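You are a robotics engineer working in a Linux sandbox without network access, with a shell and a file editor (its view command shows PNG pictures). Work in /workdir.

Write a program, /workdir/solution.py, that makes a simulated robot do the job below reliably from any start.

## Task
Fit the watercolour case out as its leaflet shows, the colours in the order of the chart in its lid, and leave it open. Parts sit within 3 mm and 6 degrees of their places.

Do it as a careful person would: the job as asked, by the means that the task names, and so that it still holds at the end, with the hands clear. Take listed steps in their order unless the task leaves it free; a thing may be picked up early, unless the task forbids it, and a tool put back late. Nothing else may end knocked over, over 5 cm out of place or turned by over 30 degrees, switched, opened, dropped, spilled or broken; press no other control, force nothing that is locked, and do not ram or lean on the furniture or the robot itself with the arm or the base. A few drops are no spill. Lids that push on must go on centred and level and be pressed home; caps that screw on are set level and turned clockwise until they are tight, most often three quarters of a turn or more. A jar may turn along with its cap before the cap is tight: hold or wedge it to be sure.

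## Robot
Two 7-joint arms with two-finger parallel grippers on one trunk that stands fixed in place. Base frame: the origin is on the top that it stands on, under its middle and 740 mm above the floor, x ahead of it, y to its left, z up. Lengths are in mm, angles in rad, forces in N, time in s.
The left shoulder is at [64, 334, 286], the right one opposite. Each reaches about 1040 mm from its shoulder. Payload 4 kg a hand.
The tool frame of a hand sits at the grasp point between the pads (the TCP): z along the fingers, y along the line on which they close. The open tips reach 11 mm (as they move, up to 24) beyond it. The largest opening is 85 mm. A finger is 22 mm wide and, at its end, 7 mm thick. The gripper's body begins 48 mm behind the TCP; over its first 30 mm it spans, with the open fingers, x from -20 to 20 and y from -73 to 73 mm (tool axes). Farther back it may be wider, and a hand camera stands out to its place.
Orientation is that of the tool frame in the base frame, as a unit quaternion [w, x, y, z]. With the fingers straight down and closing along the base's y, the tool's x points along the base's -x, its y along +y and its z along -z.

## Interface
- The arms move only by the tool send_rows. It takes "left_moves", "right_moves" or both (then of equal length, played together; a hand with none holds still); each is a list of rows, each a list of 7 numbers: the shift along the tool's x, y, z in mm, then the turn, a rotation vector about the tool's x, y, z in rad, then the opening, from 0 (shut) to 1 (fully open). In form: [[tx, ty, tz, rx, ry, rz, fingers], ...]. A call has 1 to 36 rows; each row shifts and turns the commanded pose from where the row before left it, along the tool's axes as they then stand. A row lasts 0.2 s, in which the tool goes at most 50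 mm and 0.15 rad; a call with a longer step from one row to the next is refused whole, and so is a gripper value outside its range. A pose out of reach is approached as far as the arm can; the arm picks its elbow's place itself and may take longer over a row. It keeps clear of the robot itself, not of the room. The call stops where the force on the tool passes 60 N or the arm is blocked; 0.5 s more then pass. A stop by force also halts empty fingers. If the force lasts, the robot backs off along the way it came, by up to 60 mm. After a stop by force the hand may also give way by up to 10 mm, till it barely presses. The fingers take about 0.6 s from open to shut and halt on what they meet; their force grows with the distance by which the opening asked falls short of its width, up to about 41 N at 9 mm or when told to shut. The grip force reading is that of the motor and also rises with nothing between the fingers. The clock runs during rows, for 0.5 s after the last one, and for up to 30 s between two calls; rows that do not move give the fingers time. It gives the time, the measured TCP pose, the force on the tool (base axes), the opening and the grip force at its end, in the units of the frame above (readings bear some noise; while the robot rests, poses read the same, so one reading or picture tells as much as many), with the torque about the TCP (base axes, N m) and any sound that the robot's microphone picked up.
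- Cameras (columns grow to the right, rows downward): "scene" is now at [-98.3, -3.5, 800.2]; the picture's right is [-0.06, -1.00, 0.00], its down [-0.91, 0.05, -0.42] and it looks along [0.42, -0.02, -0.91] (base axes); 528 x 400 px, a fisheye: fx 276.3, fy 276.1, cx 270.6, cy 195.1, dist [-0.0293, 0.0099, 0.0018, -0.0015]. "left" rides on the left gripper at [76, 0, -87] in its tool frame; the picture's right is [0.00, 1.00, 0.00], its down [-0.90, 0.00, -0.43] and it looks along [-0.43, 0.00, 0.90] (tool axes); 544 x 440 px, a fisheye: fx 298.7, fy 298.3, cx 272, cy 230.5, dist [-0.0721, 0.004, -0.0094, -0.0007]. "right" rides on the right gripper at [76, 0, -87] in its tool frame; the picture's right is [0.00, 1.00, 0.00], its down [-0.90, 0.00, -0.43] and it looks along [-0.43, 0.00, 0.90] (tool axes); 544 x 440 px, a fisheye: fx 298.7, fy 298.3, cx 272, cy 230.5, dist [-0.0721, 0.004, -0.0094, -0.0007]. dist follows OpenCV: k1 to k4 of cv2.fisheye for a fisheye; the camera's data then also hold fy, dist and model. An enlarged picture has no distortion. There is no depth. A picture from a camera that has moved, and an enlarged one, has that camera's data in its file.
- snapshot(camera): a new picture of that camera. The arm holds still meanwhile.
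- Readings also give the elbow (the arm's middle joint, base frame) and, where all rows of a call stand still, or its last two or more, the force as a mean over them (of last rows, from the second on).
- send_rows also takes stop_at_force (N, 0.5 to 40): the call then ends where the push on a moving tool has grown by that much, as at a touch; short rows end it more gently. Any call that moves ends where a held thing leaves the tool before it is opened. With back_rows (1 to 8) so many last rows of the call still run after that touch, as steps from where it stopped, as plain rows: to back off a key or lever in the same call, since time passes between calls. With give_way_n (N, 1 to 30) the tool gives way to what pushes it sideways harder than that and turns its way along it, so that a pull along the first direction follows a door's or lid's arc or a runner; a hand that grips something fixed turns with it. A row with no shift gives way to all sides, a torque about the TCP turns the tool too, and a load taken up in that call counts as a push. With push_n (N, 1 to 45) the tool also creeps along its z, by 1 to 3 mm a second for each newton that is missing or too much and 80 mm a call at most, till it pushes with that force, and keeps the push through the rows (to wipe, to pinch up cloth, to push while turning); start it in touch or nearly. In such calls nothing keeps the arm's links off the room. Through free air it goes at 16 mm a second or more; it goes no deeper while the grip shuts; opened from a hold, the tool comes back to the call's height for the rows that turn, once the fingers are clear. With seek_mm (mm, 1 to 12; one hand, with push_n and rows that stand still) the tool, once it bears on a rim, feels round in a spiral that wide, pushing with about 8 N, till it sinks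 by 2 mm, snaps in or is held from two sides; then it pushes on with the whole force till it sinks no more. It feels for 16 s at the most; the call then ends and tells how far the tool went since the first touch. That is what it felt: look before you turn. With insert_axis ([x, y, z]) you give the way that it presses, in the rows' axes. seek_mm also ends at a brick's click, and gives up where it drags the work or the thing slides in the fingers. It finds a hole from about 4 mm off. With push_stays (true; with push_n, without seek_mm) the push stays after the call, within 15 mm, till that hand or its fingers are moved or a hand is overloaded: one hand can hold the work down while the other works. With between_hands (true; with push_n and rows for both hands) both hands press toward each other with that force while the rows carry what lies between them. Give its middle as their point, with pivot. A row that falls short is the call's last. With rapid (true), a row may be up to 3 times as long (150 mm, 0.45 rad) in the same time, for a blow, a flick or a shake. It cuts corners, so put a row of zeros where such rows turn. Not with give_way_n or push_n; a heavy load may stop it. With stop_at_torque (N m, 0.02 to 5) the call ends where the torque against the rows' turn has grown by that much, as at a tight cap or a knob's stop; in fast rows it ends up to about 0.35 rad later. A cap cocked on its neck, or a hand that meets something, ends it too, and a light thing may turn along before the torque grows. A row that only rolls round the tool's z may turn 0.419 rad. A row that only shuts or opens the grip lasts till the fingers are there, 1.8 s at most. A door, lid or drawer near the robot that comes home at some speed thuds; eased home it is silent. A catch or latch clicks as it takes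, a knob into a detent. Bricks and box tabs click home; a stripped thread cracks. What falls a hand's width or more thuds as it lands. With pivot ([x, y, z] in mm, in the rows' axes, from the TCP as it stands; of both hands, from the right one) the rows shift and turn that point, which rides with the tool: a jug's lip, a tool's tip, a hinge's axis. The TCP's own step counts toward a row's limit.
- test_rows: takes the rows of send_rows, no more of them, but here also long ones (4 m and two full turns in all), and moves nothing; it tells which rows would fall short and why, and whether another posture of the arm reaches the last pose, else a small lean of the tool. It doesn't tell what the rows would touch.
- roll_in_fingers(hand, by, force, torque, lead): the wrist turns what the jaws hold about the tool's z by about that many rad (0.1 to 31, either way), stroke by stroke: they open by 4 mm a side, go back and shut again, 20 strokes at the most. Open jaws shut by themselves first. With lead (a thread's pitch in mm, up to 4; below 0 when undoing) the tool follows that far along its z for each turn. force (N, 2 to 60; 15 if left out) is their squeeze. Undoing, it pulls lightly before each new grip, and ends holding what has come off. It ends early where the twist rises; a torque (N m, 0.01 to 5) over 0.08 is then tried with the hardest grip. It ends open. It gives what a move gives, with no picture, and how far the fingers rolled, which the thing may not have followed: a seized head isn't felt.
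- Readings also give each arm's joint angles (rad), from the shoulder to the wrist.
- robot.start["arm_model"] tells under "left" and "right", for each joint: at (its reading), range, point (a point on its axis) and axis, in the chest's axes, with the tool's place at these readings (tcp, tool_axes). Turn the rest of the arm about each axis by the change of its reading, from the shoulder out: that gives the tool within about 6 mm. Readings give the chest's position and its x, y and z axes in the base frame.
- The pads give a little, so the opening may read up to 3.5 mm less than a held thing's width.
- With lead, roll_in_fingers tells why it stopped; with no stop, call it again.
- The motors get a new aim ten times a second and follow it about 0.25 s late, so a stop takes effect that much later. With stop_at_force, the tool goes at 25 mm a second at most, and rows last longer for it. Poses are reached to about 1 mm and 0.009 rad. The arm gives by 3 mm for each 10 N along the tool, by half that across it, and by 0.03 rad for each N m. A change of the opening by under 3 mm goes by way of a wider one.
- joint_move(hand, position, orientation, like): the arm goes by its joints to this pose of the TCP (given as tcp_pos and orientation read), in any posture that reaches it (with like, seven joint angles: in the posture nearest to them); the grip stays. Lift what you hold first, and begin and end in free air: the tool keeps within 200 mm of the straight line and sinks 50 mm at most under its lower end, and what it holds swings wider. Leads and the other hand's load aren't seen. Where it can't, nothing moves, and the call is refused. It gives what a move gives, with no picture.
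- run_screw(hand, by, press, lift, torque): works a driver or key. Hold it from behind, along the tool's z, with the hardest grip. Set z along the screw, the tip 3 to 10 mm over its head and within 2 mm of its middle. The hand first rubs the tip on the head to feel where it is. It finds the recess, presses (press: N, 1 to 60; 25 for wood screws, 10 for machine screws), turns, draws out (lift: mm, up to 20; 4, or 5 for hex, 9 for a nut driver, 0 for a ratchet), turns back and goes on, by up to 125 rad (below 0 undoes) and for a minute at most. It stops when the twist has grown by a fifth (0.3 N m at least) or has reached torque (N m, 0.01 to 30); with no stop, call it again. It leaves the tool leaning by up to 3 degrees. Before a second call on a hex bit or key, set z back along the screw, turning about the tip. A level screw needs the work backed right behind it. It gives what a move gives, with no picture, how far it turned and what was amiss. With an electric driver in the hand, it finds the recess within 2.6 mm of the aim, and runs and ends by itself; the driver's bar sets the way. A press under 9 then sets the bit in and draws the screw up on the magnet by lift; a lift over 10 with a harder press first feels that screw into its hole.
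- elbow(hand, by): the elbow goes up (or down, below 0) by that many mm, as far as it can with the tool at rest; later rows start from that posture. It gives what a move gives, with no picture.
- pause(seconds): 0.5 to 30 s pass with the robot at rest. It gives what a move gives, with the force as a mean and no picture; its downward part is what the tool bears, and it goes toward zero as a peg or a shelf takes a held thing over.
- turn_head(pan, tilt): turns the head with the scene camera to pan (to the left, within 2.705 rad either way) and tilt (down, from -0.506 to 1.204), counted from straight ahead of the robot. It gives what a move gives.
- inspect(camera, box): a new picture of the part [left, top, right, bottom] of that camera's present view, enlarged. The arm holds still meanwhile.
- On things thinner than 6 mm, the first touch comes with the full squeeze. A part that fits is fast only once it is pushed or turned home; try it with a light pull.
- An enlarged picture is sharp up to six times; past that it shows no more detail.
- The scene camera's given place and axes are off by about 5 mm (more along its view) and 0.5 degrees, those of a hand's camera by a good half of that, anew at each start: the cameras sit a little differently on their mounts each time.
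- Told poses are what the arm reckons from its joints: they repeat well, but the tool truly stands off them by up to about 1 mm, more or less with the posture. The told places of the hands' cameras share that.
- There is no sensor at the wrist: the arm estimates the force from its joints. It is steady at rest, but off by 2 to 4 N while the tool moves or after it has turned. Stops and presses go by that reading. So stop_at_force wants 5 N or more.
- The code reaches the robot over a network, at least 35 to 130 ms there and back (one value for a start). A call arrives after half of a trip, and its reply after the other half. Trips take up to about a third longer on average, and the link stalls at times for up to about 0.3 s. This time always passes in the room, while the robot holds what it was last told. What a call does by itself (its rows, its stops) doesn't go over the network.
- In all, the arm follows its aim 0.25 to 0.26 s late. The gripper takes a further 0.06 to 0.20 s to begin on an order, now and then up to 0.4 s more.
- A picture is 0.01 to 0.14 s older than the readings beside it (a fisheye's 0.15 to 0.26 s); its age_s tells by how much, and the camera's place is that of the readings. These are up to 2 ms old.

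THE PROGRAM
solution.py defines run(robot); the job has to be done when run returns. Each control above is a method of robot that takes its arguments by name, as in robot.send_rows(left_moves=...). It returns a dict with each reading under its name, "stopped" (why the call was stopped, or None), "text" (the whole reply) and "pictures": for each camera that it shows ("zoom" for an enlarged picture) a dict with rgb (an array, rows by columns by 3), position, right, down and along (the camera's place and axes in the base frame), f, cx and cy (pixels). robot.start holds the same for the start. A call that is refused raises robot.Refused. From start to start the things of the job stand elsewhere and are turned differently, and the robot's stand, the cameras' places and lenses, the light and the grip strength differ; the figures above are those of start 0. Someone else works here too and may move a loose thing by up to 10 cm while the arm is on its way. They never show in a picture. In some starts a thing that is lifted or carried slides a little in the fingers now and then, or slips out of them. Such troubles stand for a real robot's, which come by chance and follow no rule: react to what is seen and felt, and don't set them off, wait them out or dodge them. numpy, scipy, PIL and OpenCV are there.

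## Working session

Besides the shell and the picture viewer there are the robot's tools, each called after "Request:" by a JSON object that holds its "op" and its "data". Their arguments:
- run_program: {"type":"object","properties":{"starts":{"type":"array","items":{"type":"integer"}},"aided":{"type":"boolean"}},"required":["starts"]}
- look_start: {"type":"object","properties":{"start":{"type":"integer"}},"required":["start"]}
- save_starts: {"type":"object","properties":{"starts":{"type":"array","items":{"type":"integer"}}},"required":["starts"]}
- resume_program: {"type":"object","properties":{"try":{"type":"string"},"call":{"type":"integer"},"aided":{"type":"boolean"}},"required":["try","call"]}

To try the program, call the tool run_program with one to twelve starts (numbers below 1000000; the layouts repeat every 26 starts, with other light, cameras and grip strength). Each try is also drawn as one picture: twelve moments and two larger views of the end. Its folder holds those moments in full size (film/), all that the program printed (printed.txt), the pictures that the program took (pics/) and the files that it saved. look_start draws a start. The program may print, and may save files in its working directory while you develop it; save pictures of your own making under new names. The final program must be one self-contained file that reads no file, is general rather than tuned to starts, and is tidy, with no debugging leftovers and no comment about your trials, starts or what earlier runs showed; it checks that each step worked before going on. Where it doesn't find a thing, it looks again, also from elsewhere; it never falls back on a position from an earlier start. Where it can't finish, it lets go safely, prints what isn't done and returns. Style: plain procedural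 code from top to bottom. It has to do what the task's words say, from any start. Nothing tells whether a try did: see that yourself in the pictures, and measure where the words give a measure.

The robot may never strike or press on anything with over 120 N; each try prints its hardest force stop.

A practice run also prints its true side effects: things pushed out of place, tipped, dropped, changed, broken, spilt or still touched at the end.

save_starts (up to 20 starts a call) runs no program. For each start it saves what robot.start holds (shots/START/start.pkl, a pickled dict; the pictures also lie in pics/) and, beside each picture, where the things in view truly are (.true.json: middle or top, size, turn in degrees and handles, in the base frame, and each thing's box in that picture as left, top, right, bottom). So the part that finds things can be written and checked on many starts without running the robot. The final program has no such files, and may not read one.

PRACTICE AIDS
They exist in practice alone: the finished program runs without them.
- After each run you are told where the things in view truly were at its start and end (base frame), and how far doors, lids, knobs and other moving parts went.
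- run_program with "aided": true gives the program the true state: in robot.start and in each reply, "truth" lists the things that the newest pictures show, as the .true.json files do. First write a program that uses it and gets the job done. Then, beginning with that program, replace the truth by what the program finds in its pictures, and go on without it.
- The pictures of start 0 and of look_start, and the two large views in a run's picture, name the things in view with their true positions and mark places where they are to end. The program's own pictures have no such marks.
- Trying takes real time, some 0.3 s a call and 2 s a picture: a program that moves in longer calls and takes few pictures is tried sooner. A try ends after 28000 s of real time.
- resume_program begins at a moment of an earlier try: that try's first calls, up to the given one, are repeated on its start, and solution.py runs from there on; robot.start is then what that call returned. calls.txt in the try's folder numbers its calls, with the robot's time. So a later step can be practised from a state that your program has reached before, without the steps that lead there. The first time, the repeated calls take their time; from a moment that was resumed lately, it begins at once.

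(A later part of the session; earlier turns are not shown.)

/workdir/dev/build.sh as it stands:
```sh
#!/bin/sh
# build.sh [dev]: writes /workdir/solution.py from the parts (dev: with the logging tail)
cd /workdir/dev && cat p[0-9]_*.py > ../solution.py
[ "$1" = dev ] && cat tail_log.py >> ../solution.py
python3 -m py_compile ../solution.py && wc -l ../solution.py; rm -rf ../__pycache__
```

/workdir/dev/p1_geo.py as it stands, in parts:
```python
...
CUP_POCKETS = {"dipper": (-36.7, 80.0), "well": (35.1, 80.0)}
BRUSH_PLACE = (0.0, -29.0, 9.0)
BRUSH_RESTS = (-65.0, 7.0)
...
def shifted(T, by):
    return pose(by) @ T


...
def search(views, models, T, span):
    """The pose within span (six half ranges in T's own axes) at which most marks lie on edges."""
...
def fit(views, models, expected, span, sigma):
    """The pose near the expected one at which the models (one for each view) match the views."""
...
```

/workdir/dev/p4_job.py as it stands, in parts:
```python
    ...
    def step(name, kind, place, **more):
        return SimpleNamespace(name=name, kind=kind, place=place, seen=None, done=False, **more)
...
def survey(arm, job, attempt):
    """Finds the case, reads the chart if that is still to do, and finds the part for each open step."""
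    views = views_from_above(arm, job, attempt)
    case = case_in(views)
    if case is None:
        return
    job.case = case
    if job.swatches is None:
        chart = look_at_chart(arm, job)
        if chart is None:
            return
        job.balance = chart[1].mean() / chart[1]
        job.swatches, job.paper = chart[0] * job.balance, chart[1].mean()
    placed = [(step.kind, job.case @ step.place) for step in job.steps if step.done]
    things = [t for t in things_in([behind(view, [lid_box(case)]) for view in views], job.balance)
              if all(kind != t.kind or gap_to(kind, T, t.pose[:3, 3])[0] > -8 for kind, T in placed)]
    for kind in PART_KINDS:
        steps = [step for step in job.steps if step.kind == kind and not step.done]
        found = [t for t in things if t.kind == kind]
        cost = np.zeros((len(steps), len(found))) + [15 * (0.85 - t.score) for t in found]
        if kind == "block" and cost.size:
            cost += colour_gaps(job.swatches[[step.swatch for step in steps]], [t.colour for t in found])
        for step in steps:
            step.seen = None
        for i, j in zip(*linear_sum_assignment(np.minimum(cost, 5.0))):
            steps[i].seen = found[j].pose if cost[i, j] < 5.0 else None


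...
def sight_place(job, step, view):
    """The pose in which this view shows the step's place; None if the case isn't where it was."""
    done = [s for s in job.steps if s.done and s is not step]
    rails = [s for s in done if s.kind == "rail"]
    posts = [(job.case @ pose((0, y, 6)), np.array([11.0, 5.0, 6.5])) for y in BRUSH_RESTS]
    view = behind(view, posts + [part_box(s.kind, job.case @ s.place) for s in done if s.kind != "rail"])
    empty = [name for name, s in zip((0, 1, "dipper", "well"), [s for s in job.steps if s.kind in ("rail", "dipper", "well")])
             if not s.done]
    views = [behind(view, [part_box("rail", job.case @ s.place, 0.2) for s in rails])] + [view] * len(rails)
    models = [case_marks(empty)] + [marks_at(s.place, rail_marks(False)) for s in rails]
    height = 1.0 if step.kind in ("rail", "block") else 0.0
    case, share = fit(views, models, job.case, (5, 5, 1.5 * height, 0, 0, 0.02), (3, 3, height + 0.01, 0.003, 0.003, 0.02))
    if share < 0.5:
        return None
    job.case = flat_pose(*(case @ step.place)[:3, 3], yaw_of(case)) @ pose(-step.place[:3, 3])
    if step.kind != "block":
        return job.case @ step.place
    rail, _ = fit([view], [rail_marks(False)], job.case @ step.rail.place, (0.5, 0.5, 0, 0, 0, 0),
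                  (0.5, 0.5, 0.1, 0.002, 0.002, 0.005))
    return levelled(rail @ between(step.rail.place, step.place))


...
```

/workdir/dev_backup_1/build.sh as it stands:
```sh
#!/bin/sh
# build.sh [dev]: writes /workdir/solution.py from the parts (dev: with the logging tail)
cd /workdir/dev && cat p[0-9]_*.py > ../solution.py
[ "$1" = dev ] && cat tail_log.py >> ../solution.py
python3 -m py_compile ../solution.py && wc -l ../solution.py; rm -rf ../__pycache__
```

```bash
cd /workdir; grep -n -A45 "the front rail grip" runs/019_start2/trace.txt | cut -c1-170 | head -50; echo; grep -A28 "the brush grip" runs/019_start1/trace.txt | cut -c1-170 | head -32; for s in 1 2 3; do grep -c FEEL runs/019_start$s/trace.txt; grep -E "sits_in_place" runs/019_start$s/trace.txt; done
```

```text
28:the front rail grip yaw 0 lean -0.0
29-   fit#9 sight_part share 0.04 d [ 6.5  -7.33 -3.09  0.05 -0.02 -2.09]
30-  part None
31-   fit#11 case_in share 0.93 d [ 0.4  -0.83 -0.14 -0.02  0.37 -0.05]
32-SURVEY 0 [ 315.93 -329.87   21.86   -0.05    0.  ] [[436, -287, 20], [391, -82, 24], [310, -498, 24], [310, -160, 24], [391, -579, 24], [311, -579, 24], [390, -160, 24
33:the front rail grip yaw 0 lean -0.0
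34-   fit#12 sight_part share 0.86 d [ 2.09 -0.76  0.13 -0.05 -0.13  1.08]
35-  part [ 438.18 -287.38   20.13    1.08    0.14]
36-   settle [0.09 0.18 0.61] -0.0008 F [1.8 1.1 0.4]
37-   move lower t 68.1 stopped None guard tcp [ 438.4 -287.5   26.4] F [-1.   0.2  1.5] w 85.2 []
38-   lowered to 26.1 short by 0.3
39-   move pick t 69.3 stopped None  tcp [ 438.4 -287.5   26.7] F [-0.8  0.2  1.7] w 81.1 []
40-   fit#13 sight_held share 0.74 d [-0.27 -0.07 -0.15 -0.02 -0.23 -0.04]
41-   fit#14 sight_place share 0.95 d [-0.04 -0.17 -0.04 -0.01  0.02  0.01]
42-  place [ 354.37 -359.07   25.82   -0.04    0.  ]
43-   move lower t 76.0 stopped None guard tcp [ 354.9 -359.7   41.1] F [0.  0.1 0.8] w 81.1 []
44-   lowered to 41.5 short by -0.4
45-   settle [ 0.44 -0.18  0.02] 0.0027 F [ 0.7 -0.3 -0.3]
46-   move lower t 81.7 stopped stopped in row 5 (right hand): the force on the tool changed by as muc guard tcp [ 355.2 -358.7   39.2] F [ 0.  -0.3 -0.6] w 81.1 []
47-   lowered to 30.5 short by 8.7
48-   move feel_in t 85.8 stopped stopped in row 1 (right hand): it sank and bears again, or is held fro guard tcp [ 355.1 -360.5   32.7] F [ 0.2 -0.1  0.5] w 81.1 []
49-   FEEL ["right joints allow a turn about the tool's z of: [4.538, -4.363]", 'the right tool went since the first touch: [-0.5, -1.9, -6.3]', 'stopped in row 1 (right 
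50-   move let_go t 86.8 stopped None  tcp [ 355.1 -360.4   32.6] F [0.5 0.1 0. ] w 85.2 []
51-  set_in True
52-   fit#15 sight_place share 0.85 d [-0.13 -1.3  -0.03 -0.04  0.01 -0.19]
53-  place [ 354.14 -360.49   25.8    -0.23    0.  ]
54-   fit#16 sits_in_place share 0.85 d [ 0.33  0.08  0.13  0.04 -0.24  0.01]
55-  sits True
56-colour 1 of the chart grip yaw 91 lean -0.0
57-   fit#17 sight_part share 0.92 d [ 1.53 -0.19 -0.33  0.   -0.06 -1.13]
58-  part [390.73 -80.03  23.67  90.03   0.06]
59-   settle [-0.04  0.25 -0.27] 0.0024 F [0.  0.4 0.8]
60-   move lower t 98.4 stopped None guard tcp [390.5 -79.8  39.1] F [-0.1 -0.5 -0.4] w 50.4 []
61-   lowered to 39.2 short by -0.1
62-   move pick t 99.4 stopped None  tcp [390.6 -79.8  39.3] F [-0.1 -0.4 -0.3] w 40.1 []
63-   fit#18 sight_held share 0.93 d [-0.04  0.18  0.38 -0.01  0.42  0.12]
64-   fit#19 sight_place share 0.78 d [-0.58  0.51  0.35  0.03  0.13  0.  ]
65-   fit#20 sight_place share 0.79 d [ 0.12 -0.01  0.03 -0.02  0.    0.21]
66-  place [ 276.7  -413.69   34.24   89.99    0.  ]
67-   move lower t 107.5 stopped None guard tcp [ 277.9 -413.1   58.2] F [-0.3 -0.6  0.7] w 40.1 []
68-   lowered to 58.5 short by -0.3
69-   settle [0.16 0.16 0.28] 0.0028 F [ 0.2 -0.3  0.3]
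70-   move lower t 111.6 stopped None guard tcp [ 276.9 -413.6   49.4] F [-0.7 -0.9  6.1] w 40.1 []
71-   lowered to 47.5 short by 1.9
72-   move let_go t 113.6 stopped None  tcp [ 277.  -413.5   49.6] F [-0.6 -0.6 -0.5] w 45.6 []
73-  set_in True
74-   fit#21 sight_place share 0.86 d [ 0.88  0.16  0.53  0.11  0.12 -0.2 ]
75-   fit#22 sight_place share 0.88 d [-0.05  0.06  0.04  0.04 -0.    0.04]
76-  place [ 277.   -413.35   34.65   89.62    0.  ]
77-   fit#23 sits_in_place share 0.99 d [ 0.18  0.33 -0.34 -0.14 -0.37  0.41]

the brush grip yaw 89 lean -0.07
   fit#80 sight_part share 0.87 d [ 1.46 -0.13 -0.96 -0.   -0.02  0.75]
  part [ 235.01 -545.16   22.04   90.13    0.02]
   settle [ 0.29 -0.14  0.14] 0.0018 F [-1.2  0.   0.8]
   move lower t 348.3 stopped None guard tcp [ 235.2 -547.3   42.1] F [ 1.  -0.1  0.1] w 22.1 []
   lowered to 42.5 short by -0.4
   move pick t 349.3 stopped None  tcp [ 235.3 -547.3   42.1] F [ 0.9 -0.1 -0.2] w 11.6 []
   fit#81 sight_held share 0.79 d [ 0.27 -0.06  0.14 -0.01 -1.27  0.25]
   fit#82 sight_place share 0.77 d [-0.07  0.67  0.    0.08  0.04 -0.06]
  place [ 316.26 -358.94   30.02   89.98    0.  ]
   move lower t 356.3 stopped None guard tcp [ 316.6 -361.1   60.5] F [-0.7  0.7  0.4] w 11.6 []
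   lowered to 61.0 short by -0.5
   settle [-0.17  0.24  0.48] -0.0027 F [-0.7  0.7  0.4]
   move lower t 359.1 stopped stopped in row 10 (right hand): the force on the tool changed by as mu guard tcp [ 316.7 -361.7   50.6] F [-0.1 -0.9 -0.3] w 11.6 []
   lowered to 48.0 short by 2.6
   move let_go t 360.6 stopped None  tcp [ 316.6 -361.8   50.8] F [ 0.2 -0.1 -0.5] w 18.2 []
  set_in True
   fit#83 sight_place share 0.82 d [ 0.65 -0.53 -0.    0.04  0.23 -0.12]
  place [ 316.89 -359.48   29.99   89.85    0.  ]
   fit#84 sits_in_place share 0.87 d [-0.37 -0.16  2.72 -0.03 -1.24 -0.1 ]
  sits False
   fit#86 case_in share 0.79 d [-0.46 -0.4  -0.15 -0.1  -0.14 -1.04]
SURVEY 0 [ 316.99 -330.4    21.85    0.04    0.  ] [[312, -360, 23]]
the brush grip yaw 87 lean -0.0
   fit#87 sight_part share 0.47 d [-1.69 -4.66 -3.3   0.   -0.03  2.34]
  part None
   fit#89 case_in share 0.74 d [ 0.36  0.02  0.41  0.17  0.21 -0.13]
SURVEY 1 [ 317.68 -330.24   22.41   -0.13    0.  ] [[310, -364, 23]]
the brush grip yaw 87 lean 0.1
   fit#90 sight_part share 0.51 d [ 2.37 -6.41 -1.92  0.   -0.02  2.36]
  part None
   fit#92 case_in share 0.73 d [ 0.59  0.68  0.36  0.18  0.22 -0.18]
0
   fit#8 sits_in_place share 0.86 d [ 0.6   0.23  0.27 -0.1  -0.25  0.03]
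   fit#13 sits_in_place share 0.83 d [ 0.34  0.07  0.2  -0.1  -0.24 -0.11]
   fit#20 sits_in_place share 0.99 d [ 0.3  -0.17 -0.13  0.01  0.06  0.37]
   fit#27 sits_in_place share 0.99 d [ 0.28 -0.94 -0.11 -0.12 -0.27  0.43]
   fit#34 sits_in_place share 0.99 d [ 0.15 -0.88  0.31  0.1  -0.44 -0.16]
   fit#41 sits_in_place share 0.99 d [ 0.1  -1.07  0.51 -0.06 -0.12  0.04]
   fit#48 sits_in_place share 0.99 d [ 0.19  0.09 -0.18 -0.06 -0.59 -0.13]
   fit#55 sits_in_place share 0.99 d [ 0.3  -0.87  0.45 -0.08 -0.57  0.22]
   fit#62 sits_in_place share 0.99 d [-0.04  0.04  0.87 -0.21 -0.51 -0.23]
   fit#69 sits_in_place share 0.99 d [ 0.61  0.13  1.02 -0.22 -0.02 -0.02]
   fit#74 sits_in_place share 0.85 d [-0.34 -0.11 -0.33  0.43  0.59  0.  ]
   fit#79 sits_in_place share 0.94 d [ 0.46  0.    0.31 -0.34  0.05 -0.  ]
   fit#84 sits_in_place share 0.87 d [-0.37 -0.16  2.72 -0.03 -1.24 -0.1 ]
2
   fit#8 sits_in_place share 0.85 d [ 0.65 -0.07  0.32  0.1  -0.2   0.02]
   fit#16 sits_in_place share 0.85 d [ 0.33  0.08  0.13  0.04 -0.24  0.01]
   fit#23 sits_in_place share 0.99 d [ 0.18  0.33 -0.34 -0.14 -0.37  0.41]
   fit#30 sits_in_place share 0.99 d [ 0.03 -0.93 -0.16  0.14 -0.39  0.33]
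   fit#37 sits_in_place share 0.99 d [ 0.36 -0.86  0.38  0.2  -0.52  0.23]
   fit#44 sits_in_place share 0.99 d [ 0.44 -1.11  0.7  -0.12 -0.2   0.01]
   fit#51 sits_in_place share 0.98 d [ 0.81 -0.37  0.75 -0.07 -0.57  0.37]
   fit#58 sits_in_place share 0.99 d [ 0.35  0.87 -0.37  0.1  -0.78 -0.07]
   fit#65 sits_in_place share 0.99 d [ 0.6   0.31  0.15 -0.07 -0.44  0.12]
   fit#72 sits_in_place share 0.99 d [ 0.6  -0.95  0.84 -0.21 -0.49 -0.07]
   fit#77 sits_in_place share 0.81 d [-0.19 -0.46 -0.08  0.45  0.78 -0.  ]
   fit#82 sits_in_place share 0.92 d [ 0.21 -0.56 -0.01 -0.18  0.09 -0.  ]
   fit#87 sits_in_place share 0.83 d [-1.14  1.22  1.55 -0.07 -0.77  0.01]
0
   fit#8 sits_in_place share 0.86 d [ 0.61  0.02  0.09 -0.13 -0.27  0.06]
   fit#13 sits_in_place share 0.85 d [ 0.21 -0.25  0.12 -0.17 -0.27 -0.12]
   fit#20 sits_in_place share 0.98 d [ 0.59 -0.98  0.76 -0.18 -0.27  0.63]
   fit#27 sits_in_place share 0.99 d [ 0.58 -0.97  1.21 -0.03 -0.2   0.57]
   fit#34 sits_in_place share 0.95 d [ 0.74 -0.92  0.48 -0.22 -0.46  0.19]
   fit#41 sits_in_place share 0.94 d [ 0.7  -0.59  0.76 -0.17 -0.28  0.23]
   fit#48 sits_in_place share 0.97 d [ 0.46 -0.33  0.63 -0.22 -0.42 -0.29]
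   fit#55 sits_in_place share 0.93 d [ 0.11 -0.93  0.22 -0.03 -0.62  0.71]
   fit#62 sits_in_place share 0.98 d [ 0.59 -0.54  1.11 -0.1  -0.1  -0.12]
   fit#69 sits_in_place share 0.98 d [ 0.75 -0.49  1.08 -0.2  -0.49 -0.24]
   fit#74 sits_in_place share 0.67 d [ 0.12 -0.3  -0.22  0.83  0.83  0.  ]
   fit#79 sits_in_place share 0.79 d [ 0.53 -0.1   0.11 -0.39  0.12 -0.  ]
   fit#84 sits_in_place share 0.67 d [ 0.15  0.44  2.26 -0.1  -1.37 -0.12]
```

View /workdir/runs/019_start2/film.png

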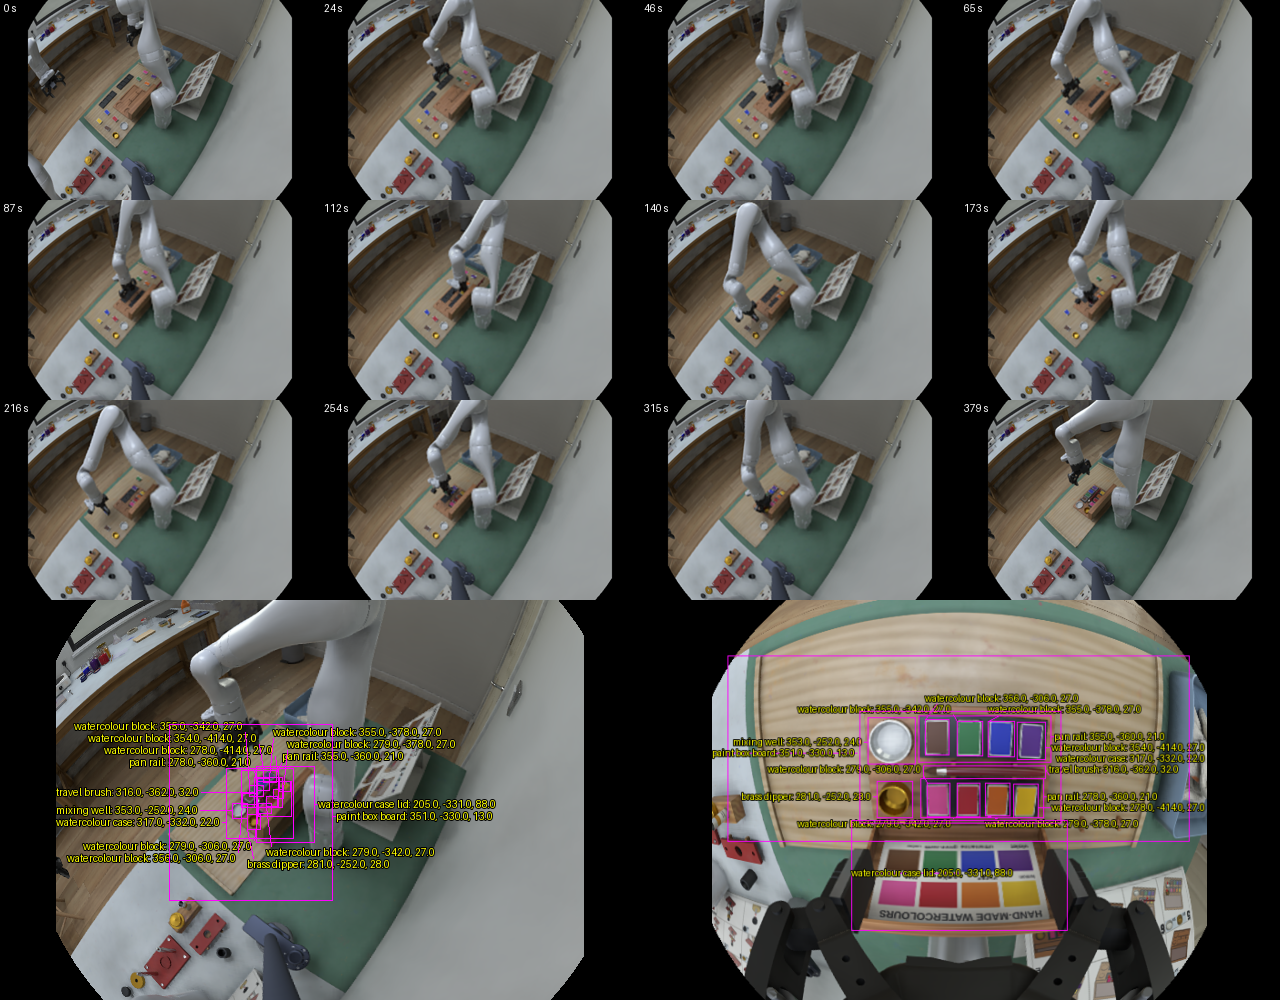

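```bash
cd /workdir/dev; cat > sub.py <<'EOF'
def sub(path, pairs):
    s=open(path).read()
    for a,b in pairs:
        assert s.count(a)==1,(path,a,s.count(a))
        s=s.replace(a,b)
    open(path,'w').write(s)
EOF
grep -h "  place" ../runs/019_start*/trace.txt | awk '{print $(NF-2)}' | tr '\n' ' '; python3 - <<'EOF'
from sub import sub
sub('p1_geo.py',[('BRUSH_PLACE = (0.0, -29.0, 9.0)','BRUSH_PLACE = (0.0, -29.0, 10.0)')])
sub('p4_job.py',[
('''    height = 1.0 if step.kind in ("rail", "block") else 0.0
    case, share = fit(views, models, job.case, (5, 5, 1.5 * height, 0, 0, 0.02), (3, 3, height + 0.01, 0.003, 0.003, 0.02))''',
'''    height = 1.0 if step.kind == "rail" else 0.0
    case, share = fit(views, models, job.case, (5, 5, 1.5 * height, 0, 0, 0.02), (3, 3, height + 0.01, 0.003, 0.003, 0.02))'''),
('''    job.case = case
''','''    job.case = case if job.case is None else shifted(case, Z * (job.case[2, 3] - case[2, 3]))
'''),
])
EOF
./build.sh dev
```

```text
0.17 0.15 0.07 0.07 89.94 89.67 89.86 89.73 89.9 89.96 90.01 90.13 89.98 90.03 90.01 90.02 89.95 90.1 90.1 90.21 0.16 -0.03 89.89 90.03 89.98 89.85 0.01 -0.05 -0.04 -0.23 89.99 89.62 89.75 89.54 89.49 89.55 89.66 89.64 89.88 89.82 89.84 89.86 89.87 89.83 89.78 89.74 -0.27 -0.34 89.44 89.51 89.44 89.62 0.01 0.05 -0.05 -0.03 89.65 89.73 89.55 89.59 89.82 89.73 89.82 89.88 89.58 90.21 90.1 89.6 89.69 89.76 89.92 89.88 0.12 -0.4 89.58 89.55 89.58 89.61 983 ../solution.py
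```

Request:
{"op": "run_program", "data": {"starts": [6,7,8,9,11,12,13,14]}}

```text
start 6: the program ran to its end; ended at 335 s after 258 calls; force stops 0; side effects: none; picture: runs/020_start6/film.png
truly, at the start (base frame, mm): pan rail middle [466.0, -425.0, 15.0], turned 90.0 degrees; pan rail middle [466.0, -235.0, 15.0], turned 90.0 degrees; watercolour block middle [391.0, -80.0, 17.0], turned 90.0 degrees; watercolour block middle [311.0, -500.0, 17.0], turned 96.0 degrees; watercolour block middle [311.0, -160.0, 17.0], turned 85.0 degrees; watercolour block middle [391.0, -580.0, 17.0], turned 88.0 degrees; watercolour block middle [311.0, -580.0, 17.0], turned 97.0 degrees; watercolour block middle [391.0, -160.0, 17.0], turned 86.0 degrees; watercolour block middle [391.0, -500.0, 17.0], turned 86.0 degrees; watercolour block middle [311.0, -80.0, 17.0], turned 97.0 degrees; mixing well middle [231.0, -160.0, 18.0], turned 90.0 degrees; brass dipper middle [231.0, -80.0, 22.0], turned 90.0 degrees; travel brush middle [235.0, -545.0, 23.0], turned 90.0 degrees; empty paint tube middle [261.0, 98.0, 45.0], turned 90.0 degrees; brass nozzle middle [261.0, 158.0, 29.0], turned 90.0 degrees; paint box board middle [351.0, -330.0, 13.0], turned 90.0 degrees
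truly, at the end (base frame, mm): pan rail middle [278.0, -359.0, 21.0], turned 90.0 degrees; pan rail middle [356.0, -360.0, 21.0], turned 90.0 degrees; watercolour block middle [277.0, -413.0, 27.0], turned 90.0 degrees; watercolour block middle [278.0, -377.0, 27.0], turned 90.0 degrees; watercolour block middle [278.0, -341.0, 27.0], turned 90.0 degrees; watercolour block middle [278.0, -305.0, 27.0], turned 90.0 degrees; watercolour block middle [356.0, -414.0, 27.0], turned 90.0 degrees; watercolour block middle [357.0, -378.0, 27.0], turned 89.0 degrees; watercolour block middle [357.0, -341.0, 27.0], turned 90.0 degrees; watercolour block middle [356.0, -306.0, 27.0], turned 90.0 degrees; mixing well middle [353.0, -251.0, 24.0], turned 89.0 degrees; brass dipper middle [281.0, -251.0, 28.0], turned 90.0 degrees; travel brush middle [318.0, -360.0, 32.0], turned 89.0 degrees; watercolour case lid middle [206.0, -330.0, 88.0], turned to 105.0 degrees (shut 0.0, open 105.0); watercolour case middle [318.0, -331.0, 22.0], turned 90.0 degrees; paint box board middle [351.0, -330.0, 13.0], turned 90.0 degrees
truly, parts that move: watercolour case lid turns from 0 (shut) to 105 (open) degrees: 105 at the start, 105 to 105 on the way, 105 at the end
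Not done: []

start 7: the program ran to its end; ended at 343 s after 273 calls; force stops 0; side effects: none; picture: runs/020_start7/film.png
truly, at the start (base frame, mm): pan rail middle [466.0, -425.0, 15.0], turned 90.0 degrees; pan rail middle [466.0, -235.0, 15.0], turned 90.0 degrees; watercolour block middle [391.0, -80.0, 17.0], turned 90.0 degrees; watercolour block middle [311.0, -500.0, 17.0], turned 96.0 degrees; watercolour block middle [311.0, -160.0, 17.0], turned 85.0 degrees; watercolour block middle [391.0, -580.0, 17.0], turned 88.0 degrees; watercolour block middle [311.0, -580.0, 17.0], turned 97.0 degrees; watercolour block middle [391.0, -160.0, 17.0], turned 86.0 degrees; watercolour block middle [391.0, -500.0, 17.0], turned 86.0 degrees; watercolour block middle [311.0, -80.0, 17.0], turned 97.0 degrees; mixing well middle [231.0, -160.0, 18.0], turned 90.0 degrees; brass dipper middle [231.0, -80.0, 22.0], turned 90.0 degrees; travel brush middle [236.0, -545.0, 23.0], turned 90.0 degrees; empty paint tube middle [261.0, 98.0, 45.0], turned 90.0 degrees; paint box board middle [351.0, -330.0, 13.0], turned 90.0 degrees; watercolour case middle [316.0, -330.0, 22.0], turned 90.0 degrees
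truly, at the end (base frame, mm): pan rail middle [277.0, -358.0, 21.0], turned 90.0 degrees; pan rail middle [354.0, -358.0, 21.0], turned 90.0 degrees; watercolour block middle [277.0, -412.0, 27.0], turned 90.0 degrees; watercolour block middle [276.0, -376.0, 27.0], turned 90.0 degrees; watercolour block middle [277.0, -339.0, 27.0], turned 90.0 degrees; watercolour block middle [278.0, -304.0, 27.0], turned 90.0 degrees; watercolour block middle [354.0, -412.0, 27.0], turned 90.0 degrees; watercolour block middle [354.0, -376.0, 27.0], turned 90.0 degrees; watercolour block middle [354.0, -340.0, 27.0], turned 89.0 degrees; watercolour block middle [354.0, -304.0, 27.0], turned 90.0 degrees; mixing well middle [351.0, -249.0, 24.0], turned 90.0 degrees; brass dipper middle [279.0, -249.0, 28.0], turned 90.0 degrees; travel brush middle [315.0, -359.0, 32.0], turned 90.0 degrees; watercolour case lid middle [203.0, -329.0, 88.0], turned to 105.0 degrees (shut 0.0, open 105.0); watercolour case middle [315.0, -330.0, 22.0], turned 90.0 degrees; paint box board middle [351.0, -330.0, 13.0], turned 90.0 degrees
truly, parts that move: watercolour case lid turns from 0 (shut) to 105 (open) degrees: 105 at the start, 105 to 105 on the way, 105 at the end
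Not done: []

start 8: the program ran to its end; ended at 335 s after 275 calls; force stops 0; side effects: none; picture: runs/020_start8/film.png
truly, at the start (base frame, mm): pan rail middle [466.0, -425.0, 15.0], turned 90.0 degrees; pan rail middle [466.0, -235.0, 15.0], turned 90.0 degrees; watercolour block middle [391.0, -80.0, 17.0], turned 90.0 degrees; watercolour block middle [311.0, -500.0, 17.0], turned 96.0 degrees; watercolour block middle [311.0, -160.0, 17.0], turned 85.0 degrees; watercolour block middle [391.0, -580.0, 17.0], turned 88.0 degrees; watercolour block middle [311.0, -580.0, 17.0], turned 97.0 degrees; watercolour block middle [391.0, -160.0, 17.0], turned 86.0 degrees; watercolour block middle [391.0, -500.0, 17.0], turned 86.0 degrees; watercolour block middle [311.0, -80.0, 17.0], turned 97.0 degrees; mixing well middle [231.0, -160.0, 18.0], turned 90.0 degrees; brass dipper middle [231.0, -80.0, 22.0], turned 90.0 degrees; travel brush middle [236.0, -545.0, 23.0], turned 90.0 degrees; painting t-shirt middle [362.0, -774.0, 38.0], its own corners (two of the hem, then the upper outer ends) [[370.0, -854.0, 6.0], [359.0, -782.0, 5.0], [460.0, -725.0, 5.0], [286.0, -829.0, 5.0]], the middle of its top edge [386.0, -686.0, 12.0], 20% lying open; basket middle [371.0, -778.0, 35.0], turned 0.0 degrees; paint box board middle [351.0, -330.0, 13.0], turned 90.0 degrees
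truly, at the end (base frame, mm): pan rail middle [277.0, -358.0, 21.0], turned 90.0 degrees; pan rail middle [355.0, -359.0, 21.0], turned 90.0 degrees; watercolour block middle [277.0, -412.0, 27.0], turned 90.0 degrees; watercolour block middle [277.0, -376.0, 27.0], turned 90.0 degrees; watercolour block middle [277.0, -340.0, 27.0], turned 90.0 degrees; watercolour block middle [277.0, -305.0, 27.0], turned 90.0 degrees; watercolour block middle [356.0, -412.0, 27.0], turned 90.0 degrees; watercolour block middle [356.0, -376.0, 27.0], turned 90.0 degrees; watercolour block middle [356.0, -340.0, 27.0], turned 90.0 degrees; watercolour block middle [355.0, -304.0, 27.0], turned 90.0 degrees; mixing well middle [351.0, -250.0, 24.0], turned 90.0 degrees; brass dipper middle [280.0, -250.0, 28.0], turned 90.0 degrees; travel brush middle [316.0, -359.0, 32.0], turned 90.0 degrees; watercolour case lid middle [205.0, -330.0, 88.0], turned to 105.0 degrees (shut 0.0, open 105.0); watercolour case middle [317.0, -330.0, 22.0], turned 90.0 degrees; paint box board middle [351.0, -330.0, 13.0], turned 90.0 degrees
truly, parts that move: watercolour case lid turns from 0 (shut) to 105 (open) degrees: 105 at the start, 105 to 105 on the way, 105 at the end
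Not done: []

start 9: the program ran to its end; ended at 349 s after 271 calls; force stops 0; side effects: none; picture: runs/020_start9/film.png
truly, at the start (base frame, mm): pan rail middle [466.0, -375.0, 15.0], turned 90.0 degrees; pan rail middle [466.0, -185.0, 15.0], turned 90.0 degrees; watercolour block middle [391.0, -30.0, 17.0], turned 90.0 degrees; watercolour block middle [311.0, -450.0, 17.0], turned 96.0 degrees; watercolour block middle [311.0, -110.0, 17.0], turned 85.0 degrees; watercolour block middle [391.0, -530.0, 17.0], turned 88.0 degrees; watercolour block middle [311.0, -530.0, 17.0], turned 97.0 degrees; watercolour block middle [391.0, -110.0, 17.0], turned 86.0 degrees; watercolour block middle [391.0, -450.0, 17.0], turned 86.0 degrees; watercolour block middle [311.0, -30.0, 17.0], turned 97.0 degrees; mixing well middle [231.0, -110.0, 18.0], turned 90.0 degrees; brass dipper middle [231.0, -30.0, 22.0], turned 90.0 degrees; travel brush middle [236.0, -495.0, 23.0], turned 90.0 degrees; painting t-shirt middle [362.0, -724.0, 38.0], its own corners (two of the hem, then the upper outer ends) [[370.0, -804.0, 6.0], [359.0, -732.0, 5.0], [460.0, -675.0, 5.0], [286.0, -779.0, 5.0]], the middle of its top edge [386.0, -636.0, 12.0], 20% lying open; basket middle [371.0, -728.0, 35.0], turned 0.0 degrees; empty paint tube middle [261.0, 148.0, 45.0], turned 90.0 degrees
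truly, at the end (base frame, mm): pan rail middle [355.0, -308.0, 21.0], turned 90.0 degrees; pan rail middle [277.0, -308.0, 21.0], turned 90.0 degrees; watercolour block middle [277.0, -362.0, 27.0], turned 90.0 degrees; watercolour block middle [277.0, -326.0, 27.0], turned 90.0 degrees; watercolour block middle [277.0, -290.0, 27.0], turned 90.0 degrees; watercolour block middle [278.0, -254.0, 27.0], turned 90.0 degrees; watercolour block middle [355.0, -362.0, 27.0], turned 90.0 degrees; watercolour block middle [356.0, -326.0, 27.0], turned 90.0 degrees; watercolour block middle [356.0, -290.0, 27.0], turned 90.0 degrees; watercolour block middle [355.0, -254.0, 27.0], turned 90.0 degrees; mixing well middle [351.0, -200.0, 24.0], turned 90.0 degrees; brass dipper middle [280.0, -200.0, 28.0], turned 90.0 degrees; travel brush middle [316.0, -309.0, 32.0], turned 90.0 degrees; watercolour case lid middle [205.0, -280.0, 88.0], turned to 105.0 degrees (shut 0.0, open 105.0); watercolour case middle [316.0, -280.0, 22.0], turned 90.0 degrees; paint box board middle [351.0, -280.0, 13.0], turned 90.0 degrees
truly, parts that move: watercolour case lid turns from 0 (shut) to 105 (open) degrees: 105 at the start, 105 to 105 on the way, 105 at the end
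Not done: []

start 11: the program ran to its end; ended at 338 s after 278 calls; force stops 0; side effects: none; picture: runs/020_start11/film.png
truly, at the start (base frame, mm): pan rail middle [466.0, -375.0, 15.0], turned 90.0 degrees; pan rail middle [466.0, -185.0, 15.0], turned 90.0 degrees; watercolour block middle [391.0, -30.0, 17.0], turned 90.0 degrees; watercolour block middle [311.0, -450.0, 17.0], turned 96.0 degrees; watercolour block middle [311.0, -110.0, 17.0], turned 85.0 degrees; watercolour block middle [391.0, -530.0, 17.0], turned 88.0 degrees; watercolour block middle [311.0, -530.0, 17.0], turned 97.0 degrees; watercolour block middle [391.0, -110.0, 17.0], turned 86.0 degrees; watercolour block middle [391.0, -450.0, 17.0], turned 86.0 degrees; watercolour block middle [311.0, -30.0, 17.0], turned 97.0 degrees; mixing well middle [231.0, -110.0, 18.0], turned 90.0 degrees; brass dipper middle [231.0, -30.0, 22.0], turned 90.0 degrees; travel brush middle [236.0, -495.0, 23.0], turned 90.0 degrees; watercolour case lid middle [204.0, -280.0, 89.0], turned to 105.0 degrees (shut 0.0, open 105.0); painting t-shirt middle [362.0, -724.0, 38.0], its own corners (two of the hem, then the upper outer ends) [[370.0, -804.0, 6.0], [359.0, -732.0, 5.0], [460.0, -675.0, 5.0], [286.0, -779.0, 5.0]], the middle of its top edge [386.0, -636.0, 12.0], 20% lying open; paint box board middle [351.0, -280.0, 13.0], turned 90.0 degrees
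truly, at the end (base frame, mm): pan rail middle [277.0, -309.0, 21.0], turned 90.0 degrees; pan rail middle [355.0, -309.0, 21.0], turned 90.0 degrees; watercolour block middle [277.0, -363.0, 27.0], turned 90.0 degrees; watercolour block middle [277.0, -327.0, 27.0], turned 91.0 degrees; watercolour block middle [277.0, -290.0, 27.0], turned 89.0 degrees; watercolour block middle [278.0, -255.0, 27.0], turned 90.0 degrees; watercolour block middle [356.0, -362.0, 27.0], turned 90.0 degrees; watercolour block middle [356.0, -327.0, 27.0], turned 90.0 degrees; watercolour block middle [356.0, -290.0, 27.0], turned 90.0 degrees; watercolour block middle [355.0, -254.0, 27.0], turned 90.0 degrees; mixing well middle [351.0, -200.0, 24.0], turned 90.0 degrees; brass dipper middle [280.0, -200.0, 28.0], turned 90.0 degrees; travel brush middle [316.0, -309.0, 32.0], turned 90.0 degrees; watercolour case lid middle [204.0, -280.0, 88.0], turned to 105.0 degrees (shut 0.0, open 105.0); watercolour case middle [316.0, -280.0, 22.0], turned 90.0 degrees; paint box board middle [351.0, -280.0, 13.0], turned 90.0 degrees
truly, parts that move: watercolour case lid turns from 0 (shut) to 105 (open) degrees: 105 at the start, 105 to 105 on the way, 105 at the end
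Not done: []

start 12: the program ran to its end; ended at 353 s after 256 calls; force stops 0; side effects: none; picture: runs/020_start12/film.png
truly, at the start (base frame, mm): pan rail middle [466.0, -375.0, 15.0], turned 90.0 degrees; pan rail middle [466.0, -185.0, 15.0], turned 90.0 degrees; watercolour block middle [391.0, -30.0, 17.0], turned 90.0 degrees; watercolour block middle [311.0, -450.0, 17.0], turned 96.0 degrees; watercolour block middle [311.0, -110.0, 17.0], turned 85.0 degrees; watercolour block middle [391.0, -530.0, 17.0], turned 88.0 degrees; watercolour block middle [311.0, -530.0, 17.0], turned 97.0 degrees; watercolour block middle [391.0, -110.0, 17.0], turned 86.0 degrees; watercolour block middle [391.0, -450.0, 17.0], turned 86.0 degrees; watercolour block middle [311.0, -30.0, 17.0], turned 97.0 degrees; mixing well middle [231.0, -110.0, 18.0], turned 90.0 degrees; brass dipper middle [231.0, -30.0, 22.0], turned 90.0 degrees; travel brush middle [235.0, -495.0, 23.0], turned 90.0 degrees; paint box board middle [351.0, -280.0, 13.0], turned 90.0 degrees; watercolour case middle [316.0, -280.0, 22.0], turned 90.0 degrees; watercolour case lid middle [204.0, -280.0, 89.0], turned to 105.0 degrees (shut 0.0, open 105.0)
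truly, at the end (base frame, mm): pan rail middle [277.0, -309.0, 21.0], turned 90.0 degrees; pan rail middle [355.0, -309.0, 21.0], turned 90.0 degrees; watercolour block middle [277.0, -363.0, 27.0], turned 90.0 degrees; watercolour block middle [277.0, -327.0, 27.0], turned 90.0 degrees; watercolour block middle [277.0, -291.0, 27.0], turned 89.0 degrees; watercolour block middle [277.0, -255.0, 27.0], turned 90.0 degrees; watercolour block middle [355.0, -363.0, 27.0], turned 90.0 degrees; watercolour block middle [356.0, -328.0, 27.0], turned 90.0 degrees; watercolour block middle [355.0, -292.0, 27.0], turned 91.0 degrees; watercolour block middle [355.0, -255.0, 27.0], turned 90.0 degrees; mixing well middle [351.0, -200.0, 24.0], turned 90.0 degrees; brass dipper middle [280.0, -200.0, 28.0], turned 90.0 degrees; travel brush middle [316.0, -310.0, 32.0], turned 90.0 degrees; watercolour case lid middle [204.0, -280.0, 88.0], turned to 105.0 degrees (shut 0.0, open 105.0); watercolour case middle [316.0, -280.0, 22.0], turned 90.0 degrees; paint box board middle [351.0, -280.0, 13.0], turned 90.0 degrees
truly, parts that move: watercolour case lid turns from 0 (shut) to 105 (open) degrees: 105 at the start, 105 to 105 on the way, 105 at the end
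Not done: []

start 13: the program ran to its end; ended at 329 s after 276 calls; force stops 0; side effects: none; picture: runs/020_start13/film.png
truly, at the start (base frame, mm): pan rail middle [466.0, -375.0, 15.0], turned 90.0 degrees; pan rail middle [466.0, -185.0, 15.0], turned 90.0 degrees; watercolour block middle [391.0, -30.0, 17.0], turned 90.0 degrees; watercolour block middle [311.0, -450.0, 17.0], turned 96.0 degrees; watercolour block middle [311.0, -110.0, 17.0], turned 85.0 degrees; watercolour block middle [391.0, -530.0, 17.0], turned 88.0 degrees; watercolour block middle [311.0, -530.0, 17.0], turned 97.0 degrees; watercolour block middle [391.0, -110.0, 17.0], turned 86.0 degrees; watercolour block middle [391.0, -450.0, 17.0], turned 86.0 degrees; watercolour block middle [311.0, -30.0, 17.0], turned 97.0 degrees; mixing well middle [231.0, -110.0, 18.0], turned 90.0 degrees; brass dipper middle [231.0, -30.0, 22.0], turned 90.0 degrees; travel brush middle [236.0, -495.0, 23.0], turned 90.0 degrees; painting t-shirt middle [362.0, -724.0, 38.0], its own corners (two of the hem, then the upper outer ends) [[370.0, -804.0, 6.0], [359.0, -732.0, 5.0], [460.0, -675.0, 5.0], [286.0, -779.0, 5.0]], the middle of its top edge [386.0, -636.0, 12.0], 20% lying open; basket middle [371.0, -728.0, 35.0], turned 0.0 degrees; watercolour case lid middle [204.0, -280.0, 89.0], turned to 105.0 degrees (shut 0.0, open 105.0)
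truly, at the end (base frame, mm): pan rail middle [355.0, -308.0, 21.0], turned 90.0 degrees; pan rail middle [277.0, -308.0, 21.0], turned 90.0 degrees; watercolour block middle [277.0, -361.0, 27.0], turned 90.0 degrees; watercolour block middle [277.0, -326.0, 27.0], turned 90.0 degrees; watercolour block middle [277.0, -290.0, 27.0], turned 90.0 degrees; watercolour block middle [277.0, -254.0, 27.0], turned 90.0 degrees; watercolour block middle [355.0, -362.0, 27.0], turned 90.0 degrees; watercolour block middle [356.0, -325.0, 27.0], turned 90.0 degrees; watercolour block middle [356.0, -290.0, 27.0], turned 90.0 degrees; watercolour block middle [355.0, -253.0, 27.0], turned 90.0 degrees; mixing well middle [351.0, -199.0, 24.0], turned 90.0 degrees; brass dipper middle [280.0, -199.0, 28.0], turned 90.0 degrees; travel brush middle [316.0, -309.0, 32.0], turned 90.0 degrees; watercolour case lid middle [204.0, -280.0, 88.0], turned to 105.0 degrees (shut 0.0, open 105.0); watercolour case middle [316.0, -279.0, 22.0], turned 90.0 degrees; paint box board middle [351.0, -280.0, 13.0], turned 90.0 degrees
truly, parts that move: watercolour case lid turns from 0 (shut) to 105 (open) degrees: 105 at the start, 105 to 105 on the way, 105 at the end
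Not done: []

start 14: the program ran to its end; ended at 348 s after 283 calls; force stops 0; side effects: none; picture: runs/020_start14/film.png
truly, at the start (base frame, mm): pan rail middle [466.0, -375.0, 15.0], turned 90.0 degrees; pan rail middle [466.0, -185.0, 15.0], turned 90.0 degrees; watercolour block middle [391.0, -30.0, 17.0], turned 90.0 degrees; watercolour block middle [311.0, -450.0, 17.0], turned 96.0 degrees; watercolour block middle [311.0, -110.0, 17.0], turned 85.0 degrees; watercolour block middle [391.0, -530.0, 17.0], turned 88.0 degrees; watercolour block middle [311.0, -530.0, 17.0], turned 97.0 degrees; watercolour block middle [391.0, -110.0, 17.0], turned 86.0 degrees; watercolour block middle [391.0, -450.0, 17.0], turned 86.0 degrees; watercolour block middle [311.0, -30.0, 17.0], turned 97.0 degrees; mixing well middle [231.0, -110.0, 18.0], turned 90.0 degrees; brass dipper middle [231.0, -30.0, 22.0], turned 90.0 degrees; travel brush middle [235.0, -495.0, 23.0], turned 90.0 degrees; watercolour case lid middle [204.0, -280.0, 89.0], turned to 105.0 degrees (shut 0.0, open 105.0); paint box board middle [351.0, -280.0, 13.0], turned 90.0 degrees; painting t-shirt middle [362.0, -724.0, 38.0], its own corners (two of the hem, then the upper outer ends) [[370.0, -804.0, 6.0], [358.0, -732.0, 5.0], [460.0, -675.0, 5.0], [286.0, -779.0, 5.0]], the middle of its top edge [386.0, -637.0, 12.0], 20% lying open
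truly, at the end (base frame, mm): pan rail middle [355.0, -309.0, 21.0], turned 90.0 degrees; pan rail middle [277.0, -309.0, 21.0], turned 90.0 degrees; watercolour block middle [277.0, -362.0, 27.0], turned 90.0 degrees; watercolour block middle [277.0, -327.0, 27.0], turned 90.0 degrees; watercolour block middle [277.0, -291.0, 27.0], turned 90.0 degrees; watercolour block middle [277.0, -254.0, 27.0], turned 90.0 degrees; watercolour block middle [355.0, -363.0, 27.0], turned 90.0 degrees; watercolour block middle [356.0, -326.0, 27.0], turned 89.0 degrees; watercolour block middle [355.0, -291.0, 27.0], turned 90.0 degrees; watercolour block middle [356.0, -254.0, 27.0], turned 90.0 degrees; mixing well middle [351.0, -200.0, 24.0], turned 89.0 degrees; brass dipper middle [280.0, -200.0, 28.0], turned 90.0 degrees; travel brush middle [316.0, -310.0, 32.0], turned 90.0 degrees; watercolour case lid middle [205.0, -280.0, 88.0], turned to 105.0 degrees (shut 0.0, open 105.0); watercolour case middle [316.0, -280.0, 22.0], turned 90.0 degrees; paint box board middle [351.0, -280.0, 13.0], turned 90.0 degrees
truly, parts that move: watercolour case lid turns from 0 (shut) to 105 (open) degrees: 105 at the start, 105 to 105 on the way, 105 at the end
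pick failed the rail by the hinge 23.1
Not done: []
```

```bash
cd /workdir/dev; cat > stats.py <<'EOF'
"""stats.py RUNPREFIX...: margins of all fits"""
import sys,re,glob,collections,numpy as np
np.set_printoptions(suppress=True,precision=2,linewidth=200)
S=collections.defaultdict(list); short=collections.defaultdict(list)
for pre in sys.argv[1:]:
  for d in sorted(glob.glob(f'/workdir/runs/{pre}_*')):
    kind='-'; name=''; notes=[]; ws=[]
    for l in open(d+'/trace.txt'):
        if 'grip yaw' in l:
            name=l.split(' grip')[0]; kind=next(k for k in ('rail','colour','dipper','well','brush') if k in name)
        m=re.match(r'\s+fit#(\d+) (\w+) share ([\d.]+) d \[(.*)\]',l)
        if m:
            v=np.array(m[4].split(),float); S[m[2],kind if m[2] not in('case_in',) else '-'].append((float(m[3]),v,d.split('/')[-1]+'#'+m[1]))
            if m[2]=='sight_held' and (np.abs(v[:3]).max()>1.0 or np.abs(v[3:]).max()>2): notes.append(f'HELD {name} #{m[1]} {v}')
        if 'FEEL' in l: notes.append('feel '+name.replace(' of the chart','')+' '+(re.search(r'touch: (\[.*?\])',l) or [0,''])[1])
        if 'SURVEY' in l: notes.append('survey')
    print(d.split('/')[-1],'; '.join(notes[1:]))
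for k,v in sorted(S.items()):
    sh=np.array([x[0] for x in v]); D=np.array([x[1] for x in v])
    print(f'{k[0]:16s}{k[1]:7s} n={len(v):3d} share min {sh.min():.2f} ({v[sh.argmin()][2]}) med {np.median(sh):.2f} mean',D.mean(0),'max',np.abs(D).max(0))
EOF
python3 stats.py 020; grep -A8 "hinge grip" ../runs/020_start14/trace.txt | cut -c1-200 | head -12
```

```text
020_start11 
020_start12 feel the front rail [0.4, -0.4, -7.0]
020_start13 
020_start14 survey
020_start6 feel the dipper [0.5, -1.0, -5.5]
020_start7 feel the rail by the hinge [0.0, 0.1, -6.4]; feel the front rail [-1.9, 0.7, -6.9]
020_start8 
020_start9 HELD the rail by the hinge #5 [ 0.18 -0.17 -5.16 -0.1  -4.83 -0.07]
calibrate_camera-       n=  8 share min 0.83 (020_start11#0) med 0.88 mean [-0.05 -0.48  1.09 -0.01 -0.07  0.09] max [3.14 2.07 3.94 0.31 0.18 0.32]
case_in         -       n=  9 share min 0.85 (020_start7#2) med 0.89 mean [ 0.12 -0.46 -0.57  0.13 -0.07 -0.06] max [0.59 0.85 1.02 0.3  0.16 0.22]
read_chart      -       n=  8 share min 0.99 (020_start11#3) med 0.99 mean [ 0.34  0.18  0.19 -0.1  -0.06 -0.06] max [0.88 1.38 0.67 0.16 0.44 0.14]
sight_held      brush   n=  8 share min 0.67 (020_start9#81) med 0.79 mean [ 0.08 -0.1  -0.2   0.   -0.98 -0.13] max [0.38 0.37 0.72 0.01 1.46 0.39]
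sight_held      colour  n= 64 share min 0.75 (020_start8#43) med 0.86 mean [ 0.02  0.   -0.03 -0.03  0.35 -0.07] max [0.82 0.74 0.96 0.15 1.13 0.8 ]
sight_held      dipper  n=  8 share min 0.72 (020_start11#71) med 0.82 mean [-0.12 -0.06 -0.16  0.21  0.75  0.  ] max [0.53 0.55 0.34 0.54 1.25 0.  ]
sight_held      rail    n= 16 share min 0.66 (020_start14#13) med 0.77 mean [ 0.04 -0.08 -0.38 -0.03 -0.37  0.01] max [0.47 0.48 5.16 0.13 4.83 0.21]
sight_held      well    n=  8 share min 0.77 (020_start7#76) med 0.80 mean [-0.38  0.04 -0.16  0.02  0.04  0.  ] max [0.65 0.5  0.41 0.15 0.26 0.  ]
sight_part      brush   n=  8 share min 0.64 (020_start11#80) med 0.78 mean [-0.73 -0.74 -0.63  0.   -0.02  0.61] max [1.3  2.04 1.12 0.   0.08 0.78]
sight_part      colour  n= 64 share min 0.89 (020_start11#63) med 0.94 mean [-0.25 -0.13  0.22  0.   -0.06  1.67] max [2.89 2.69 1.24 0.01 0.15 5.83]
sight_part      dipper  n=  8 share min 0.83 (020_start11#70) med 0.88 mean [-1.67 -0.28 -0.83  0.01  0.12  0.  ] max [3.45 1.63 1.01 0.03 0.16 0.  ]
sight_part      rail    n= 17 share min 0.46 (020_start14#4) med 0.87 mean [ 1.87 -0.2   0.05 -0.02 -0.07 -0.71] max [3.44 2.11 1.1  0.11 0.16 2.84]
sight_part      well    n=  8 share min 0.85 (020_start11#75) med 0.89 mean [-0.21 -0.26 -0.26 -0.02 -0.02  0.  ] max [1.61 2.56 0.68 0.03 0.04 0.  ]
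sight_place     brush   n= 16 share min 0.69 (020_start7#83) med 0.74 mean [ 0.37  0.14 -0.    0.06  0.08  0.01] max [1.73 0.99 0.01 0.14 0.25 0.15]
sight_place     colour  n=256 share min 0.54 (020_start8#26) med 0.77 mean [-0.    0.06  0.01 -0.02  0.02 -0.01] max [1.25 1.1  0.09 0.58 0.31 0.41]
sight_place     dipper  n= 16 share min 0.76 (020_start13#73) med 0.81 mean [ 0.13 -0.1   0.   -0.19  0.02 -0.04] max [1.29 1.1  0.   0.32 0.1  0.3 ]
sight_place     rail    n= 32 share min 0.80 (020_start9#12) med 0.93 mean [ 0.01 -0.09  0.11 -0.01 -0.02 -0.01] max [1.32 2.09 0.72 0.1  0.42 0.21]
sight_place     well    n= 16 share min 0.67 (020_start6#78) med 0.82 mean [-0.14 -0.15  0.   -0.01  0.02 -0.01] max [0.92 0.77 0.   0.06 0.17 0.22]
sits_in_place   brush   n=  8 share min 0.73 (020_start11#84) med 0.80 mean [-0.04  0.37  1.22 -0.05 -0.99  0.06] max [0.48 0.78 1.88 0.1  1.66 0.25]
sits_in_place   colour  n= 64 share min 0.93 (020_start11#55) med 0.99 mean [ 0.43 -0.48  0.34 -0.06 -0.28  0.11] max [1.07 1.16 0.99 0.36 0.78 0.61]
sits_in_place   dipper  n=  8 share min 0.69 (020_start11#74) med 0.79 mean [-0.23 -0.22 -0.45  0.73  1.14  0.  ] max [1.11 0.46 0.76 1.11 1.68 0.  ]
sits_in_place   rail    n= 16 share min 0.83 (020_start14#16) med 0.85 mean [ 0.11  0.2   0.12 -0.03 -0.14  0.07] max [0.67 0.55 0.32 0.13 0.37 0.34]
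sits_in_place   well    n=  8 share min 0.78 (020_start11#79) med 0.89 mean [ 0.26 -0.04  0.13 -0.37  0.15  0.  ] max [0.6  0.3  0.33 0.86 0.28 0.  ]
the rail by the hinge grip yaw 2 lean 0.07
   fit#4 sight_part share 0.46 d [-3.4   1.57 -0.09  0.   -0.01 -2.84]
  part None
   fit#6 case_in share 0.90 d [ 0.04 -0.85 -0.51  0.15 -0.12 -0.21]
SURVEY 0 [ 316.83 -279.55   21.8    -0.21    0.  ] [[465, -183, 20], [455, -459, 20], [393, -31, 24], [311, -448, 24], [313, -111, 24], [391, -531, 24], [311, -531, 24], [393, -111, 24], [391, -448, 2
the rail by the hinge grip yaw 2 lean 0.07
   fit#7 sight_part share 0.87 d [ 1.24 -1.46  0.13 -0.01 -0.08 -1.93]
  part [ 466.46 -184.85   20.13   -0.08    0.08]
   settle [-0.27 -0.08 -0.  ] -0.0029 F [-2.2  1.4  6. ]
   move lower t 41.8 stopped None guard tcp [ 467.4 -184.6   27. ] F [ 0.1 -0.2  0.7] w 85.0 []
   lowered to 26.5 short by 0.5
   move pick t 42.8 stopped None  tcp [ 467.5 -184.7   27.2] F [ 0.6 -0.3  1.1] w 81.1 []
```

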